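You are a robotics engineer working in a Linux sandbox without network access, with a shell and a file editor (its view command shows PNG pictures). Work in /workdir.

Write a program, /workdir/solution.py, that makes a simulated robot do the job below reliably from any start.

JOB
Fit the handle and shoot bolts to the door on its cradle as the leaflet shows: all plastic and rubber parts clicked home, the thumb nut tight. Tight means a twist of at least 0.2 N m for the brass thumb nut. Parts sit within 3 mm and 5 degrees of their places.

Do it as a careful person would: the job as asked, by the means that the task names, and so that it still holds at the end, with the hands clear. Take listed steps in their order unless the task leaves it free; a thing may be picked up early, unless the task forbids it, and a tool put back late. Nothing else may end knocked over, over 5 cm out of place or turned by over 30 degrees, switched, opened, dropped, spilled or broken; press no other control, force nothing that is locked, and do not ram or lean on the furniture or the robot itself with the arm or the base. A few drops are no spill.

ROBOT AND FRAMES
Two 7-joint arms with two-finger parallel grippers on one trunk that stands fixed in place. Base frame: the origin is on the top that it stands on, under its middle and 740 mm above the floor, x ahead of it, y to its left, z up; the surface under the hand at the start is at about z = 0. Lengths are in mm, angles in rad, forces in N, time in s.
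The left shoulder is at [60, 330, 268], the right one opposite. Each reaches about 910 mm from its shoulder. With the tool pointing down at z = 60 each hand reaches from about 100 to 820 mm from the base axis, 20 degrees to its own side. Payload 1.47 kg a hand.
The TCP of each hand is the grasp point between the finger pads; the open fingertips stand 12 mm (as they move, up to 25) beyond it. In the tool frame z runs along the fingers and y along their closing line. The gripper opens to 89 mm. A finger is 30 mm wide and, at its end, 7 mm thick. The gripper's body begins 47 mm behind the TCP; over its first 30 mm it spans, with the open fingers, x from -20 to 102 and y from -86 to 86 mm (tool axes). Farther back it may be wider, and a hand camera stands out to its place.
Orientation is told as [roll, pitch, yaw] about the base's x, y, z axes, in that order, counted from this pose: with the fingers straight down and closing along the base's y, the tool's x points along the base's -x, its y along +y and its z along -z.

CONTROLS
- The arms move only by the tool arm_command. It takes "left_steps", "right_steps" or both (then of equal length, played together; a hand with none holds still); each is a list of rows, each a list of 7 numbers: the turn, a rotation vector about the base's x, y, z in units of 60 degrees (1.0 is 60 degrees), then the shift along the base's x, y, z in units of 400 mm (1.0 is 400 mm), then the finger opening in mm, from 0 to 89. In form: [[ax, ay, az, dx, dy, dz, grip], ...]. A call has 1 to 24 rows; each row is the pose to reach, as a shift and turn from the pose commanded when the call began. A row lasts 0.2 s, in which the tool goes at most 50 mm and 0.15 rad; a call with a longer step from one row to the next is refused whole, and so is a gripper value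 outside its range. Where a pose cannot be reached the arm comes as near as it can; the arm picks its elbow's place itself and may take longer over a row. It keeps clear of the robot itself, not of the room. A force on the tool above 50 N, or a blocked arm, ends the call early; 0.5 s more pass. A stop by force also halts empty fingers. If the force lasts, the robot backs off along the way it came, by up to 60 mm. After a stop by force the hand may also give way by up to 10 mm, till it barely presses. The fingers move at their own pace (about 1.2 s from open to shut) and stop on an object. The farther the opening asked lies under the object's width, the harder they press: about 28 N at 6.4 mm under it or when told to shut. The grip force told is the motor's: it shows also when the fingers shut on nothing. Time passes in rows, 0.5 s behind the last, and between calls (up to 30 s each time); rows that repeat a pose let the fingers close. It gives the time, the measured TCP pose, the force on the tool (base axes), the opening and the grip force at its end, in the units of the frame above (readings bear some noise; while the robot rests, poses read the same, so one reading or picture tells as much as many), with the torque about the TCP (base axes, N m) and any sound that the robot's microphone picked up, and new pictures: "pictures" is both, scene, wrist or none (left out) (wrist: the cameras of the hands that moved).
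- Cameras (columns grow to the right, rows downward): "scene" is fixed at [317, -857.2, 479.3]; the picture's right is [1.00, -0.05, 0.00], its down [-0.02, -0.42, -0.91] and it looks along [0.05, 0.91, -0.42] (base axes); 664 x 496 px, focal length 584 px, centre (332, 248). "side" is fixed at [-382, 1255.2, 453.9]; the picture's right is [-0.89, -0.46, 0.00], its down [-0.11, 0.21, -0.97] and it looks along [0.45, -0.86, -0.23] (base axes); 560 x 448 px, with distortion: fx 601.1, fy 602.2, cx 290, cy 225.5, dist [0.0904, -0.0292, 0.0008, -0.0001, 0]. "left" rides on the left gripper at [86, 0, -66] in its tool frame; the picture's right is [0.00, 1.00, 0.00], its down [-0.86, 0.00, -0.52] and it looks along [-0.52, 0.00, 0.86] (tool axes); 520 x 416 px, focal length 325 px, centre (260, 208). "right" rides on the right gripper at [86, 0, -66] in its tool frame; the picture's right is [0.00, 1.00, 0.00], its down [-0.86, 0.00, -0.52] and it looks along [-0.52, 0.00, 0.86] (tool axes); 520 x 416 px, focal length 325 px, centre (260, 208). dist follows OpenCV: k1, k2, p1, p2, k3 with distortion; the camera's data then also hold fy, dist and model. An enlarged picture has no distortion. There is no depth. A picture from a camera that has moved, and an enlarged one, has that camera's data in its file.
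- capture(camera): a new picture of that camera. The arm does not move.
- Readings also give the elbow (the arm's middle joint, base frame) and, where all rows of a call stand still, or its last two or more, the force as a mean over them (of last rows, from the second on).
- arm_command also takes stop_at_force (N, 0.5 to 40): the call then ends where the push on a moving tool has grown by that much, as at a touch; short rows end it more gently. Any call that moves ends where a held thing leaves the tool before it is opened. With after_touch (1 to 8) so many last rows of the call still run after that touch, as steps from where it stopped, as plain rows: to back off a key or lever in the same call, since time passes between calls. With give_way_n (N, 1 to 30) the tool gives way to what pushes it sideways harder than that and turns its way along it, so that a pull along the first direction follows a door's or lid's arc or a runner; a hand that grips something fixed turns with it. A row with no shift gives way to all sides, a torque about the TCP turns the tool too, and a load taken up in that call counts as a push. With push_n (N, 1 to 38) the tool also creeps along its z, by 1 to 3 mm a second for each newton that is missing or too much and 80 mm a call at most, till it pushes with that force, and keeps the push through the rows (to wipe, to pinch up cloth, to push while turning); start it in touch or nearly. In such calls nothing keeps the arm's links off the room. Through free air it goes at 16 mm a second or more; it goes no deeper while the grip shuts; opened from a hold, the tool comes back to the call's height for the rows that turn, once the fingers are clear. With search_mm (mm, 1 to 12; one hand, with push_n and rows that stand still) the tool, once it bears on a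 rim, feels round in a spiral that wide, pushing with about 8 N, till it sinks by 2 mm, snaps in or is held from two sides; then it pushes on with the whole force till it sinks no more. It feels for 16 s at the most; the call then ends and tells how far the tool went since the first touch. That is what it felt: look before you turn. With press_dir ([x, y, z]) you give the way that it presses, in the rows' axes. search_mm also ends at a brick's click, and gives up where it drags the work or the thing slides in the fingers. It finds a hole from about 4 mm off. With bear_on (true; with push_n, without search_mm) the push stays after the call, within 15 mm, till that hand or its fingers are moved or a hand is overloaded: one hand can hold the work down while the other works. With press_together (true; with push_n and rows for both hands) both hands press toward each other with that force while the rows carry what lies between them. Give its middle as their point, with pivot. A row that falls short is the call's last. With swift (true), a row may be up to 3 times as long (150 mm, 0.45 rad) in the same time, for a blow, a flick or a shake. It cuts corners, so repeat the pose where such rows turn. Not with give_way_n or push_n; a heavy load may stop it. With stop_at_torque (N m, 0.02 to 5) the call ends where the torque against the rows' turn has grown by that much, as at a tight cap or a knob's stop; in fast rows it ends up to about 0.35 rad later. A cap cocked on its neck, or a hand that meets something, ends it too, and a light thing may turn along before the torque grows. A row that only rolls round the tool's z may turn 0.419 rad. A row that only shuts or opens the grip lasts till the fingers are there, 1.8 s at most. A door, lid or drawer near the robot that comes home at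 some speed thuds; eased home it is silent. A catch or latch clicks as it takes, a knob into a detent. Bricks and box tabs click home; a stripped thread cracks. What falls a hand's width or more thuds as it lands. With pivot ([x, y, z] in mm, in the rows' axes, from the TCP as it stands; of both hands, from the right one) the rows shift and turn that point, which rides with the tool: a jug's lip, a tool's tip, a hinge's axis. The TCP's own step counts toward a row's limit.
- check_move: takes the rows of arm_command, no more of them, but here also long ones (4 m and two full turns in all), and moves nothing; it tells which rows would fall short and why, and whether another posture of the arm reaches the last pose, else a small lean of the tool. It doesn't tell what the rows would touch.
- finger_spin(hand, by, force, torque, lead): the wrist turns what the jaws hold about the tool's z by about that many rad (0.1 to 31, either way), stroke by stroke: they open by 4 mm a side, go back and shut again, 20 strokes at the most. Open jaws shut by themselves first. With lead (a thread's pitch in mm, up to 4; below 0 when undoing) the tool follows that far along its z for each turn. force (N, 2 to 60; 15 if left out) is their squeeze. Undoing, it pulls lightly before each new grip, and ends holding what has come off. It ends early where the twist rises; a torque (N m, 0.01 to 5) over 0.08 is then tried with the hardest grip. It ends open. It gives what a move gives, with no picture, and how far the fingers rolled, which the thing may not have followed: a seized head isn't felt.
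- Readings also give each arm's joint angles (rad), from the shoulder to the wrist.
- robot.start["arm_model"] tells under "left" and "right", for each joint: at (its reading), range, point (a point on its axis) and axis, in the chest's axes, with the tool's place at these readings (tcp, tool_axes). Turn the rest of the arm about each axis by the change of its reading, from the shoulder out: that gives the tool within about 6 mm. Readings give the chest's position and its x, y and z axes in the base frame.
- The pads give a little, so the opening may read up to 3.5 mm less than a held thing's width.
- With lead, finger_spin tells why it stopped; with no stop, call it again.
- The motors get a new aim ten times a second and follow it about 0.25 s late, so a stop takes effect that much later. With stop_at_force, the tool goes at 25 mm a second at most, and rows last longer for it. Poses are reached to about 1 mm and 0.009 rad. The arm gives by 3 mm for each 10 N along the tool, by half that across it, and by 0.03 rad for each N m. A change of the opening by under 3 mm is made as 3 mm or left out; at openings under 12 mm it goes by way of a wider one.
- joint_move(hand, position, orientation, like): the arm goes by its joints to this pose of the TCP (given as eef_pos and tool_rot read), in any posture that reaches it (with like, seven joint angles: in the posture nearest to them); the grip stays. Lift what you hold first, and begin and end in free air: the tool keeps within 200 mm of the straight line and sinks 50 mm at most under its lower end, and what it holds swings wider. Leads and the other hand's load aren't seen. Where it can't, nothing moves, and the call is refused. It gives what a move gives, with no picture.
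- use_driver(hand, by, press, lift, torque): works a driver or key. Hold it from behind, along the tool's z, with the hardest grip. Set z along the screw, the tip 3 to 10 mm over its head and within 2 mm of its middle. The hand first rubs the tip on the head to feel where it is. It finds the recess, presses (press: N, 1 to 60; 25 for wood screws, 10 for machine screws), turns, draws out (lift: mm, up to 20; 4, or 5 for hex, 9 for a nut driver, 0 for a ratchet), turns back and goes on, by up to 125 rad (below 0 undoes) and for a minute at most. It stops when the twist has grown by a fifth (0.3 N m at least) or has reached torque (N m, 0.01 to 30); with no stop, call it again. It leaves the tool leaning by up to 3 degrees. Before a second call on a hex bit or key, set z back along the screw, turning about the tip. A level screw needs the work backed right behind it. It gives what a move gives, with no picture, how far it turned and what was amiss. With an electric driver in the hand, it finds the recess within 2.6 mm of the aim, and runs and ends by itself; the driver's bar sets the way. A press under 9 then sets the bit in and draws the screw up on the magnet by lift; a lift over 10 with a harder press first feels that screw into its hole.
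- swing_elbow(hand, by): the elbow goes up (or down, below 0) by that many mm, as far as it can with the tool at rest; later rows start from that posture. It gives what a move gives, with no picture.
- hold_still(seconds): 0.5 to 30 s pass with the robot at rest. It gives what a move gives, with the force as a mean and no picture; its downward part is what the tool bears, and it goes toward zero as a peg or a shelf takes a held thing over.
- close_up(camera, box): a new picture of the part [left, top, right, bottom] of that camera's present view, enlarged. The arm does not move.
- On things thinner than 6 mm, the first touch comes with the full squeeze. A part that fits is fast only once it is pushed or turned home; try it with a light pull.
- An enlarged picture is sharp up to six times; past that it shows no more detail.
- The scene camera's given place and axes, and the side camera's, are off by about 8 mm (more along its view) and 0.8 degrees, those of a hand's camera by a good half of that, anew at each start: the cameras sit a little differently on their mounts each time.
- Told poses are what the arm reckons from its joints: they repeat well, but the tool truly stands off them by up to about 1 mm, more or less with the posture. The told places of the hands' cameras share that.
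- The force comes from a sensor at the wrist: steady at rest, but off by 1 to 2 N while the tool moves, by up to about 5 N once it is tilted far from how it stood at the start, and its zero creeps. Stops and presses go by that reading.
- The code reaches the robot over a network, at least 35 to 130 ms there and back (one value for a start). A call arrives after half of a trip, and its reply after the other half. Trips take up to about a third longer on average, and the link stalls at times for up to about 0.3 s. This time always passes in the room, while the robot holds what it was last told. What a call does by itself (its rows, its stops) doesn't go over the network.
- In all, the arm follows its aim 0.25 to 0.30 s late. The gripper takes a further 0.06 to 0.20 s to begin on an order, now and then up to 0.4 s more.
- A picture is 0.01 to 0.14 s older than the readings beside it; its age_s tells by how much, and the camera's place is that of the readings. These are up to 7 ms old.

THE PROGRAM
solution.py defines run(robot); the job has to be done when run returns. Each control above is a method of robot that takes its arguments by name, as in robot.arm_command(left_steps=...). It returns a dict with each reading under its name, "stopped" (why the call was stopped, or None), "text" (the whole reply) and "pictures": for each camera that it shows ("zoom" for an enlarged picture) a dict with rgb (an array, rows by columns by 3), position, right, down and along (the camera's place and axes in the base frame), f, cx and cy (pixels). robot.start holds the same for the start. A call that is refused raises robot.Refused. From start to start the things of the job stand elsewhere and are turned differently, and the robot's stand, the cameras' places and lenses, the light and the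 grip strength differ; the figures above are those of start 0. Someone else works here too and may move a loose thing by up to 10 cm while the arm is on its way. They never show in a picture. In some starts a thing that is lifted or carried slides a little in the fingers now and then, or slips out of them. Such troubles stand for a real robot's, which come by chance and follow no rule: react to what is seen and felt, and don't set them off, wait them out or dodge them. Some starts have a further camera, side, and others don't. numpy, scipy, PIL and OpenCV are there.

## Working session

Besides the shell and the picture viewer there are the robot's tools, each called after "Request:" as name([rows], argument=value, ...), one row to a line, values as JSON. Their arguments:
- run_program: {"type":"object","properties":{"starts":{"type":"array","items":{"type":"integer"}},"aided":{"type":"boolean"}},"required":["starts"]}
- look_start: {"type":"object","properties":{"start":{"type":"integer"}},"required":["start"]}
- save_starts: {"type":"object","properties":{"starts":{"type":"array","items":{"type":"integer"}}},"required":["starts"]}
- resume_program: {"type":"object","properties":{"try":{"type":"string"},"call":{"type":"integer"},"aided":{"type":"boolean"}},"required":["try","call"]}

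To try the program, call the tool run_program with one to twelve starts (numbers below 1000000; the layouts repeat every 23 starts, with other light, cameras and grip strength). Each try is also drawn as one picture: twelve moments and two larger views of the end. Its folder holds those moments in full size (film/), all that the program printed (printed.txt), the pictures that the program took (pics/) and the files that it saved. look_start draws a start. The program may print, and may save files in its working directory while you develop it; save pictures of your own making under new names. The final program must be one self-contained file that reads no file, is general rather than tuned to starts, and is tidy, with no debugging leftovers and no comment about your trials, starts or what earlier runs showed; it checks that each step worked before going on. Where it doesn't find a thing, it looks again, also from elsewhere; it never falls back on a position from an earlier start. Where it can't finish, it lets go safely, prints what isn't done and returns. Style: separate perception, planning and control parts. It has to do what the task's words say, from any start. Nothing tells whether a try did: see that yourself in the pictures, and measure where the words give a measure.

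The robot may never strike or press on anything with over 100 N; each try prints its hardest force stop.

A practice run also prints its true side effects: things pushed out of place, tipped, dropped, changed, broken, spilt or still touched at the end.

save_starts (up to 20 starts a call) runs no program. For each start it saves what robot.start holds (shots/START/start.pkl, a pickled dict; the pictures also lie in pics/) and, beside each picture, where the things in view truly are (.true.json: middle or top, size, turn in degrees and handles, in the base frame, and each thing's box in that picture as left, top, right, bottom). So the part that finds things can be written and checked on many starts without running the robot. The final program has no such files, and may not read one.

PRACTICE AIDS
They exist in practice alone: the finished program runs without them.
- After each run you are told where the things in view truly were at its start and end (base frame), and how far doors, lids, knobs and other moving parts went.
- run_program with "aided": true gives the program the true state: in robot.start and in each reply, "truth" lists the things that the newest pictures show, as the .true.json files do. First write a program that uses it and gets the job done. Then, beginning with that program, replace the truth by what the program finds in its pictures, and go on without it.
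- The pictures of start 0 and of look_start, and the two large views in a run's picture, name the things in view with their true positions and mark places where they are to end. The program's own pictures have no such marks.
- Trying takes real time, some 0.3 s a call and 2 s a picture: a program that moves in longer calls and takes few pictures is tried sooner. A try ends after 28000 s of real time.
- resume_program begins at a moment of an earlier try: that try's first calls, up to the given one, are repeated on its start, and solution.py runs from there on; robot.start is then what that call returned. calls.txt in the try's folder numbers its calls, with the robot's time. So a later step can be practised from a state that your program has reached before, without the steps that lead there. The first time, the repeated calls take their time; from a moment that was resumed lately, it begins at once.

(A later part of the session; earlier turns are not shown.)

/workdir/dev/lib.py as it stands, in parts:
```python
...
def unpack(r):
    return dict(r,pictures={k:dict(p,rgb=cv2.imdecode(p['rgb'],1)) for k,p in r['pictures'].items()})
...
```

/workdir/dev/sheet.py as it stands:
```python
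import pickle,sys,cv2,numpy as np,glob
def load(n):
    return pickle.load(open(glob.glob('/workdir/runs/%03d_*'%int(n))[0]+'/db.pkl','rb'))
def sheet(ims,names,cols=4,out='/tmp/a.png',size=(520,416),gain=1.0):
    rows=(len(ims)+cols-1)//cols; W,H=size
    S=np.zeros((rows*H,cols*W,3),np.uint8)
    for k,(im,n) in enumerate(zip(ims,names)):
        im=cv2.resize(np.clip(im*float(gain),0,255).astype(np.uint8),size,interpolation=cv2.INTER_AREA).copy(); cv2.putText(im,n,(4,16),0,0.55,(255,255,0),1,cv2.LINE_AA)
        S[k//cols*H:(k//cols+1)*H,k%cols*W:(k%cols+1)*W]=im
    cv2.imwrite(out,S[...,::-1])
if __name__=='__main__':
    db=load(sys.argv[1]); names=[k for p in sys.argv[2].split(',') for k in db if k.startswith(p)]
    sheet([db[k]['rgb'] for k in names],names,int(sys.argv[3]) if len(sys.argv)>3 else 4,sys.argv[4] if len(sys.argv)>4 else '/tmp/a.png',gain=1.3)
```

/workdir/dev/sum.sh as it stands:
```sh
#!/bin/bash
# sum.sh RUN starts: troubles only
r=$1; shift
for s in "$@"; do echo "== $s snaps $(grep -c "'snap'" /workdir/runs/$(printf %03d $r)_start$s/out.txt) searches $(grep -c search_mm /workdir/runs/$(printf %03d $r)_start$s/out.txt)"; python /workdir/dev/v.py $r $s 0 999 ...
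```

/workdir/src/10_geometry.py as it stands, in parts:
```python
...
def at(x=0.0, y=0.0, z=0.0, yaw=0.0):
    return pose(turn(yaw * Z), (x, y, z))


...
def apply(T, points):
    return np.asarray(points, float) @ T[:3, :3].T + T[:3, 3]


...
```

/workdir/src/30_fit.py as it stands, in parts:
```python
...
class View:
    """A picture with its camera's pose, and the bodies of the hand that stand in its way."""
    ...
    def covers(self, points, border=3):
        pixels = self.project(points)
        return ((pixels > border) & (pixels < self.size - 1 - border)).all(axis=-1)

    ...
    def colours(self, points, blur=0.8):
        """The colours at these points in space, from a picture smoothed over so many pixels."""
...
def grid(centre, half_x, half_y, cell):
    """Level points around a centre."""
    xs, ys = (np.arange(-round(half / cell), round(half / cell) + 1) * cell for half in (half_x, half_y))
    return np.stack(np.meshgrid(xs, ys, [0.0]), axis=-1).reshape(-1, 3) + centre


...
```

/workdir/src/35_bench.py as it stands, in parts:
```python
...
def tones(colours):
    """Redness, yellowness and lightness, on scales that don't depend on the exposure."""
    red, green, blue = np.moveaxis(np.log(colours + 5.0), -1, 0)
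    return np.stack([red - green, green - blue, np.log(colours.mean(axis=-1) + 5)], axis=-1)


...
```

View /tmp/a.png

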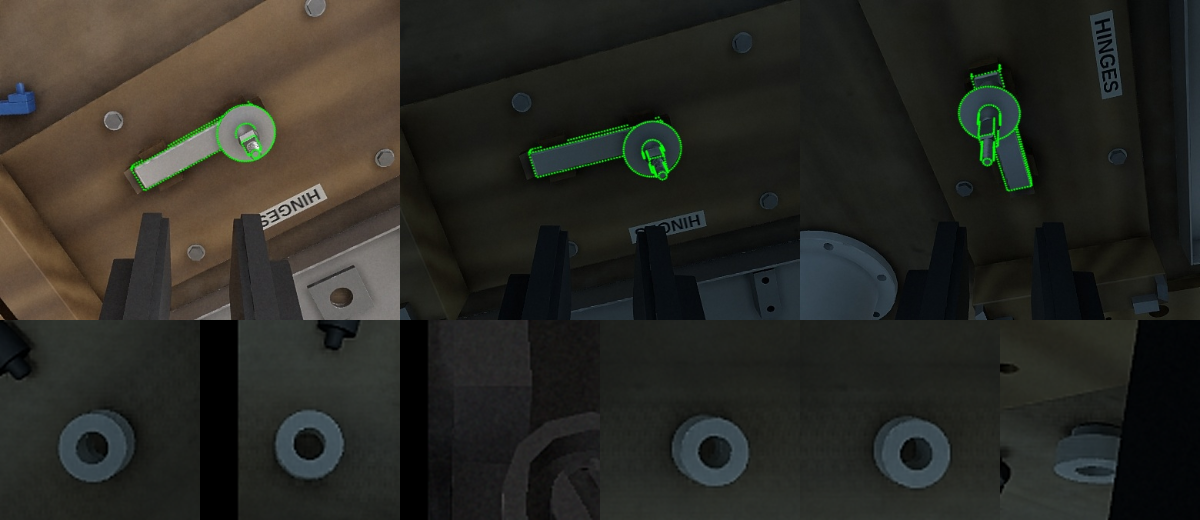

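```bash
cd /workdir/dev && export PYTHONPATH=.:$PYTHONPATH && sed -n 60,77p lib.py; cat > wb.py <<'EOF'
from lib import *
import re
def doorpose(run,s):
    for l in open('/workdir/runs/%03d_start%d/out.txt'%(run,s)):
        m=re.match(r'  < calibrate \[(\S+) (\S+) \S+ y(\S+)',l)
        if m: return at(float(m[1]),float(m[2]),0,np.radians(float(m[3])))
def head(run,s,n):
    f=open('/workdir/runs/%03d_start%d/log.pkl'%(run,s),'rb'); return [pickle.load(f) for _ in range(n)]
if __name__=='__main__':
 for s in (66,67,68,76,77,78,79,80,81,82,83,84):
    D=doorpose(48,s); P=apply(D,grid((25,0,2),12,150,6.)); Q=apply(D,grid((100,0,0),10,150,10.)); res={}
    for n,kw,r in head(48,s,75):
        if n=='close_up':
            v=View(unpack(r)['pictures']['zoom'],kw['camera']); ok=v.covers(P)
            if ok.mean()>.5: res.setdefault(kw['camera'],[]).append(np.r_[np.median(v.colours(P[ok]),axis=0),np.median(v.rgb.reshape(-1,3),axis=0)])
    for c in res:
        a=np.array(res[c]); t=tones(a[:,:3]); print(s,c[0],np.median(a[:,:3],axis=0).round(),'rg',t[:6,0],'gb',t[:6,1],'L',a[:6,:3].mean(1).round(),'scene',np.median(tones(a[:,3:]),axis=0)[:2])
EOF
python wb.py
```

```text
        if perview: print('off',off.round(2).tolist())
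    return T,dims,off
def views(db,prefix,corr=None):
    out=[]
    for k,p in db.items():
        if k.startswith(prefix) and k[len(prefix):].lstrip('_').replace('_','').lstrip('-').isdigit() or k==prefix:
            v=View(p,corr[p['hand']] if corr else None); v.hand=p['hand']; v.name=k; v.tool=pose(p['pose'][1],p['pose'][0]); v.p=p
            b=Shape(50).box(-17,17,43,75,-50,13).box(-17,17,-75,-43,-50,13); v.blockers=b.solids.placed(v.tool); out.append(v)
    return out
def readlog(run,start=None):
    d=glob.glob('/workdir/runs/%03d_start%s'%(run,'*' if start is None else start))[0]; out=[]
    with open(d+'/log.pkl','rb') as f:
        while True:
            try: n,kw,r=pickle.load(f)
            except EOFError: return out
            out.append((n,kw,r))
def unpack(r):
    return dict(r,pictures={k:dict(p,rgb=cv2.imdecode(p['rgb'],1)) for k,p in r['pictures'].items()})
66 r [145. 143. 140.] rg [0.01 0.01 0.   0.02 0.01 0.01] gb [ 0.01  0.02 -0.    0.03  0.01  0.01] L [148. 142. 141. 142. 154. 137.] scene [0.12 0.19]
66 l [141. 138. 132.] rg [0.02 0.01 0.02 0.01 0.03 0.02] gb [0.04 0.01 0.05 0.02 0.04 0.04] L [148. 163. 134. 177. 135. 124.] scene [0.12 0.18]
67 r [39. 50. 56.] rg [-0.2  -0.21 -0.23 -0.21 -0.21 -0.21] gb [-0.11 -0.11 -0.14 -0.11 -0.1  -0.11] L [47. 49. 60. 47. 48. 56.] scene [-0.09  0.04]
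67 l [135. 130. 128.] rg [0.03 0.03 0.04 0.03 0.04 0.03] gb [ 0.01 -0.    0.02  0.02  0.02  0.02] L [131. 136. 126. 147. 120. 117.] scene [0.14 0.15]
68 r [155. 139. 131.] rg [0.1  0.1  0.09 0.11 0.11] gb [0.05 0.06 0.02 0.06 0.06] L [152. 138. 147. 142. 136.] scene [0.2 0.2]
68 l [136. 129. 124.] rg [0.05 0.04 0.05 0.04 0.06 0.06] gb [ 0.03 -0.    0.03  0.03  0.03  0.03] L [137. 154. 130. 132. 119. 125.] scene [0.18 0.2 ]
76 r [96. 96. 97.] rg [-0.   -0.   -0.01 -0.    0.01  0.01] gb [-0.    0.   -0.03  0.    0.01  0.  ] L [103.  94.  96.  96.  95. 104.] scene [0.1  0.18]
76 l [117. 120. 123.] rg [-0.02 -0.03 -0.02 -0.02 -0.03 -0.02] gb [-0.01 -0.06 -0.03 -0.02 -0.01 -0.02] L [110. 134. 120. 138. 106. 121.] scene [0.05 0.13]
77 r [141. 136. 136.] rg [0.03 0.02 0.03 0.03 0.03 0.03] gb [-0.01 -0.04  0.01  0.    0.    0.01] L [137. 150. 146. 120. 124. 139.] scene [0.13 0.15]
77 l [119. 113. 114.] rg [0.05 0.03 0.05 0.04] gb [ 0.   -0.01 -0.   -0.  ] L [128. 106. 121. 110.] scene [0.18 0.2 ]
78 l [148. 144. 142.] rg [0.03 0.02 0.01 0.02 0.02 0.03] gb [ 0.02  0.01 -0.02  0.01  0.02  0.01] L [129. 153. 164. 151. 120. 151.] scene [0.13 0.14]
78 r [151. 142. 137.] rg [0.06 0.06 0.07 0.06 0.08 0.07] gb [0.03 0.03 0.04 0.03 0.03 0.04] L [157. 136. 142. 145. 109. 146.] scene [0.17 0.15]
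79 r [110. 104. 101.] rg [0.06 0.05 0.04 0.03 0.05 0.05] gb [ 0.03  0.03  0.03 -0.01  0.04  0.03] L [ 95. 106. 111. 125.  97. 105.] scene [0.15 0.16]
79 l [128. 122. 117.] rg [0.04 0.04 0.05 0.03 0.05 0.04] gb [0.04 0.01 0.04 0.03 0.04 0.03] L [126. 132. 119.  96.  60. 126.] scene [0.17 0.21]
80 r [113. 110. 109.] rg [0.03 0.03 0.02 0.01 0.02] gb [ 0.01  0.01  0.02 -0.04  0.01] L [118. 111. 107. 137. 103.] scene [0.13 0.13]
80 l [119. 117. 116.] rg [0.02 0.02 0.01 0.02 0.   0.01] gb [ 0.    0.01  0.01  0.01 -0.04  0.01] L [118. 113. 123. 118. 148.  99.] scene [0.12 0.15]
81 r [128. 111. 101.] rg [0.14 0.14 0.14 0.15 0.14 0.14] gb [0.1  0.11 0.08 0.12 0.11 0.1 ] L [116. 107. 113. 118. 101. 113.] scene [0.27 0.27]
81 l [127. 120. 115.] rg [0.02 0.04 0.05 0.04 0.06 0.06] gb [0.   0.04 0.05 0.04 0.05 0.05] L [145. 120. 119. 117. 121. 130.] scene [0.16 0.2 ]
82 r [135. 127. 124.] rg [0.06 0.06 0.04 0.05 0.06 0.05] gb [ 0.03  0.03 -0.01  0.03  0.02  0.02] L [126. 131. 146. 122. 118. 144.] scene [0.17 0.18]
82 l [136. 129. 126.] rg [0.04 0.04 0.04 0.04 0.05 0.04] gb [0.02 0.   0.03 0.02 0.03 0.02] L [128. 142. 123. 136. 130.  93.] scene [0.15 0.17]
83 r [106. 108. 115.] rg [-0.02 -0.02 -0.02 -0.02 -0.02] gb [-0.06 -0.05 -0.1  -0.05 -0.05] L [110. 110. 119. 109.  98.] scene [0.09 0.09]
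83 l [114. 116. 125.] rg [-0.02 -0.04 -0.02 -0.01 -0.02 -0.02] gb [-0.07 -0.11 -0.06 -0.06 -0.07 -0.07] L [118. 152. 125. 120. 113. 112.] scene [0.09 0.08]
84 r [131. 126. 126.] rg [0.03 0.04 0.03 0.04 0.04] gb [ 0.    0.02 -0.01  0.02  0.01] L [128. 121. 133. 140. 121.] scene [0.14 0.15]
84 l [133. 129. 126.] rg [0.02 0.01 0.03 0.02 0.04 0.03] gb [ 0.04 -0.02  0.03  0.02  0.03  0.03] L [125. 143. 135. 148. 124. 130.] scene [0.13 0.17]
```

Request:
save_starts(starts=[2000,2001,2002,2003,2004,2005,2006,2007,2008,2009,2010,2011,2012,2013,2014,2015,2016,2017,2018,2019])

```text
shots/2000: start.pkl, pics/000_scene.true.json, pics/000_right.true.json, pics/000_left.true.json, pics/000_side.true.json
shots/2001: start.pkl, pics/000_scene.true.json, pics/000_right.true.json, pics/000_left.true.json, pics/000_side.true.json
shots/2002: start.pkl, pics/000_scene.true.json, pics/000_right.true.json, pics/000_left.true.json, pics/000_side.true.json
shots/2003: start.pkl, pics/000_scene.true.json, pics/000_right.true.json, pics/000_left.true.json, pics/000_side.true.json
shots/2004: start.pkl, pics/000_scene.true.json, pics/000_right.true.json, pics/000_left.true.json, pics/000_side.true.json
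shots/2005: start.pkl, pics/000_scene.true.json, pics/000_right.true.json, pics/000_left.true.json, pics/000_side.true.json
shots/2006: start.pkl, pics/000_scene.true.json, pics/000_right.true.json, pics/000_left.true.json, pics/000_side.true.json
shots/2007: start.pkl, pics/000_scene.true.json, pics/000_right.true.json, pics/000_left.true.json, pics/000_side.true.json
shots/2008: start.pkl, pics/000_scene.true.json, pics/000_right.true.json, pics/000_left.true.json, pics/000_side.true.json
shots/2009: start.pkl, pics/000_scene.true.json, pics/000_right.true.json, pics/000_left.true.json, pics/000_side.true.json
shots/2010: start.pkl, pics/000_scene.true.json, pics/000_right.true.json, pics/000_left.true.json, pics/000_side.true.json
shots/2011: start.pkl, pics/000_scene.true.json, pics/000_right.true.json, pics/000_left.true.json, pics/000_side.true.json
shots/2012: start.pkl, pics/000_scene.true.json, pics/000_right.true.json, pics/000_left.true.json, pics/000_side.true.json
shots/2013: start.pkl, pics/000_scene.true.json, pics/000_right.true.json, pics/000_left.true.json, pics/000_side.true.json
shots/2014: start.pkl, pics/000_scene.true.json, pics/000_right.true.json, pics/000_left.true.json, pics/000_side.true.json
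shots/2015: start.pkl, pics/000_scene.true.json, pics/000_right.true.json, pics/000_left.true.json, pics/000_side.true.json
shots/2016: start.pkl, pics/000_scene.true.json, pics/000_right.true.json, pics/000_left.true.json, pics/000_side.true.json
shots/2017: start.pkl, pics/000_scene.true.json, pics/000_right.true.json, pics/000_left.true.json, pics/000_side.true.json
shots/2018: start.pkl, pics/000_scene.true.json, pics/000_right.true.json, pics/000_left.true.json, pics/000_side.true.json
shots/2019: start.pkl, pics/000_scene.true.json, pics/000_right.true.json, pics/000_left.true.json, pics/000_side.true.json
```

```bash
cd /workdir && bash dev/sum.sh 48 77 | head -60
```

```text
== 77 snaps 1 searches 0
158   < inspect False 2.1s
165   < inspect False 2.3s
173   < inspect False 2.4s
181   < inspect False 2.5s
      2 235   < inspect False 2.2s
359 the right arm was stopped: stopped (right hand): the held thing left the tool; the commanded pose is now the measured one
363   < inspect False 4.3s
#290 t426.0 arm_c  r 238.9,-237.3,242.0 0.188,-0.033,2.986 F-0.1,0.3,0.3 g0.0/23 STOP 17 (right hand): the held thing left the tool {'the right upper 
436 the fingers don't hold the shoot bolt as they should
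443   < inspect False 6.9s
503 the left arm was stopped: row 14 (row 14: the arm would meet the other arm; short by 5.0 mm and 0.035 rad)
611   < inspect False 9.2s
678   < inspect False 8.5s
697 == make_room shoot bolt@[238.9 -376.6 71.3 y89.3 t1.6] (B[280.0 -374.9 70.2 y-90.7 t0.0])
711 == make_room shoot bolt@[238.9 -376.5 71.0 y89.2 t2.1] (B[280.0 -374.9 70.2 y-90.7 t0.0])
711   < shove (right [235.9 -250.8 104.1 y-0.8 t159.9] [20.0, -0.3, 0.0] True) 0.6s
738 == make_room shoot bolt@[240.0 -376.0 71.2 y89.4 t3.7] (B[280.0 -374.9 70.2 y-90.7 t0.0])
738   < shove (right [240.8 -318.0 102.5 y89.4 t159.9] [20.0, -0.2, 0.0] True) 0.6s
764 == make_room shoot bolt@[240.6 -376.0 71.3 y89.5 t1.5] (B[280.0 -374.9 70.2 y-90.7 t0.0])
764   < shove (right [241.7 -250.3 102.4 y89.5 t167.4] [0.4, 40.0, 0.0] True) 3.0s
794 == make_room shoot bolt@[239.7 -372.9 71.6 y89.3 t3.2] (B[280.0 -374.9 70.2 y-90.7 t0.0])
794   < shove (right [238.5 -280.4 102.8 y89.3 t167.4] [0.5, 40.0, 0.0] True) 3.0s
824 == make_room shoot bolt@[239.7 -372.5 71.4 y89.4 t3.7] (B[280.0 -374.9 70.2 y-90.7 t0.0])
824   < shove (right [233.9 -279.9 104.7 y-0.6 t159.9] [20.0, -0.2, 0.0] True) 0.6s
850 == make_room shoot bolt@[240.4 -372.5 71.5 y89.5 t1.8] (B[280.0 -374.9 70.2 y-90.7 t0.0])
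850   < shove None 0.3s
850   < shove False 0.3s
850 no way was found to take the shoot bolt
917 == make_room shoot bolt@[353.1 -247.0 6.9 y-90.5 t14.2] (B[280.0 -374.9 70.2 y-90.7 t0.0])
930   < inspect False 7.3s
1000   < inspect False 8.2s
1017 == make_room shoot bolt@[240.0 -372.8 71.7 y89.5 t3.8] (B[280.0 -374.9 70.2 y-90.7 t0.0])
1031 == make_room shoot bolt@[240.6 -372.7 71.4 y89.4 t2.1] (B[280.0 -374.9 70.2 y-90.7 t0.0])
1031   < shove (right [234.6 -280.2 104.5 y-0.6 t159.9] [20.0, -0.2, 0.0] True) 0.6s
1057 == make_room shoot bolt@[240.6 -372.5 71.3 y89.5 t1.9] (B[280.0 -374.9 70.2 y-90.7 t0.0])
1057   < shove (right [234.5 -280.0 104.4 y-0.5 t159.9] [20.0, -0.2, 0.0] True) 0.6s
1084 == make_room shoot bolt@[240.4 -372.3 71.4 y89.5 t1.9] (B[280.0 -374.9 70.2 y-90.7 t0.0])
1084   < shove (right [234.3 -279.8 104.5 y-0.5 t159.9] [20.0, -0.2, 0.0] True) 0.6s
1109 == make_room shoot bolt@[240.5 -372.5 70.8 y89.5 t1.7] (B[280.0 -374.9 70.2 y-90.7 t0.0])
1109   < shove (right [242.4 -259.4 101.8 y89.5 t159.9] [20.0, -0.2, 0.0] True) 0.5s
1134 == make_room shoot bolt@[240.6 -372.4 71.5 y89.5 t1.6] (B[280.0 -374.9 70.2 y-90.7 t0.0])
1134   < shove (right [234.4 -279.8 104.6 y-0.5 t159.9] [20.0, -0.2, 0.0] True) 0.6s
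1160 == make_room shoot bolt@[240.6 -372.2 71.5 y89.5 t0.7] (B[280.0 -374.9 70.2 y-90.7 t0.0])
1160   < shove None 0.2s
1160   < shove False 0.3s
1160 no way was found to take the shoot bolt
1227   < inspect False 7.3s
1244 == make_room shoot bolt@[349.1 -471.0 12.0 y89.6 t0.0] (B[280.0 -374.9 70.2 y-90.7 t0.0])
1251   < inspect False 7.4s
1277 the shoot bolt is not where it was seen
1286   < inspect False 7.6s
1304   < inspect False 7.8s
1355 == make_room shoot bolt@[242.7 -371.3 70.8 y90.1 t1.1] (B[280.0 -374.9 70.2 y-90.7 t0.0])
1378 == make_room shoot bolt@[240.7 -372.9 71.7 y89.6 t0.8] (B[280.0 -374.9 70.2 y-90.7 t0.0])
1378   < shove None 0.3s
1378   < shove False 0.3s
1378 no way was found to take the shoot bolt
1393 == make_room shoot bolt@[240.3 -372.6 71.3 y89.5 t2.0] (B[280.0 -374.9 70.2 y-90.7 t0.0])
1393   < shove (right [241.5 -307.7 104.6 y-90.5 t156.5] [20.0, -0.2, 0.0] True) 0.6s
```

```bash
cd /workdir && wc -l src/*.py && ls dev runs 2>/dev/null | head -150
```

```text
   267 src/10_geometry.py
   328 src/20_shapes.py
   231 src/30_fit.py
   421 src/35_bench.py
    83 src/40_kinematics.py
   482 src/45_planner.py
   198 src/60_control.py
   818 src/70_job.py
  2828 total
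dev:
body.py
body2.py
body3.py
boltdump.py
boltends.py
build.py
cases
cases.py
cat.py
clipdump.py
cm.py
corr0.pkl
desc.py
drop.py
drops.py
dump.py
e1.py
e2.py
e3.py
e30.py
e31.py
e32.py
e35.py
e36.py
e37.py
e38.py
e39.py
e40.py
e41.py
e42.py
e43.py
e44.py
e45.py
e46.py
e47.py
e48.py
e49.py
e50.py
e51.py
e52.py
e53.py
e54.py
e55.py
e56.py
e57.py
e58.py
e59.py
e60.py
ease.py
ed.py
exp_body.py
exp_door.py
exp_drag.py
exp_washer.py
flip.py
force.py
h104.py
inhand.py
keep43
keep44
keep46
keep47
lib.py
m1.py
m2.py
m3.py
m4.py
m5.py
mc.py
mcdoor.py
p1.py
p2.py
p3.py
p4.py
p5.py
p6.py
phys.py
record.py
refused.py
resume.json
resume.py
rp.py
s1.py
sasdump.py
sheet.py
show.py
sim.py
sim2.py
slides.py
sum.sh
t1.py
t10.py
t11.py
t12.py
t2.py
t3.py
t30.py
t31.py
t32.py
t33.py
t34.py
t35.py
t36.py
t4.py
t5.py
t6.py
t7.py
t8.py
t9.py
trace.py
truth.py
v.py
wb.py
why.py
xlib.py

runs:
002_start1
003_start0
004_start0
005_start0
006_start0
007_start0
008_start0
009_start0
010_start0
011_start0
012_start0
013_start0
014_start0
015_start0
016_start0
017_start0
018_start0
019_start1
019_start16
019_start6
019_start7
020_start0
020_start1
021_start0
021_start4
022_start0
023_start0
024_start0
025_start0
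025_start4
026_start0
027_start1
```

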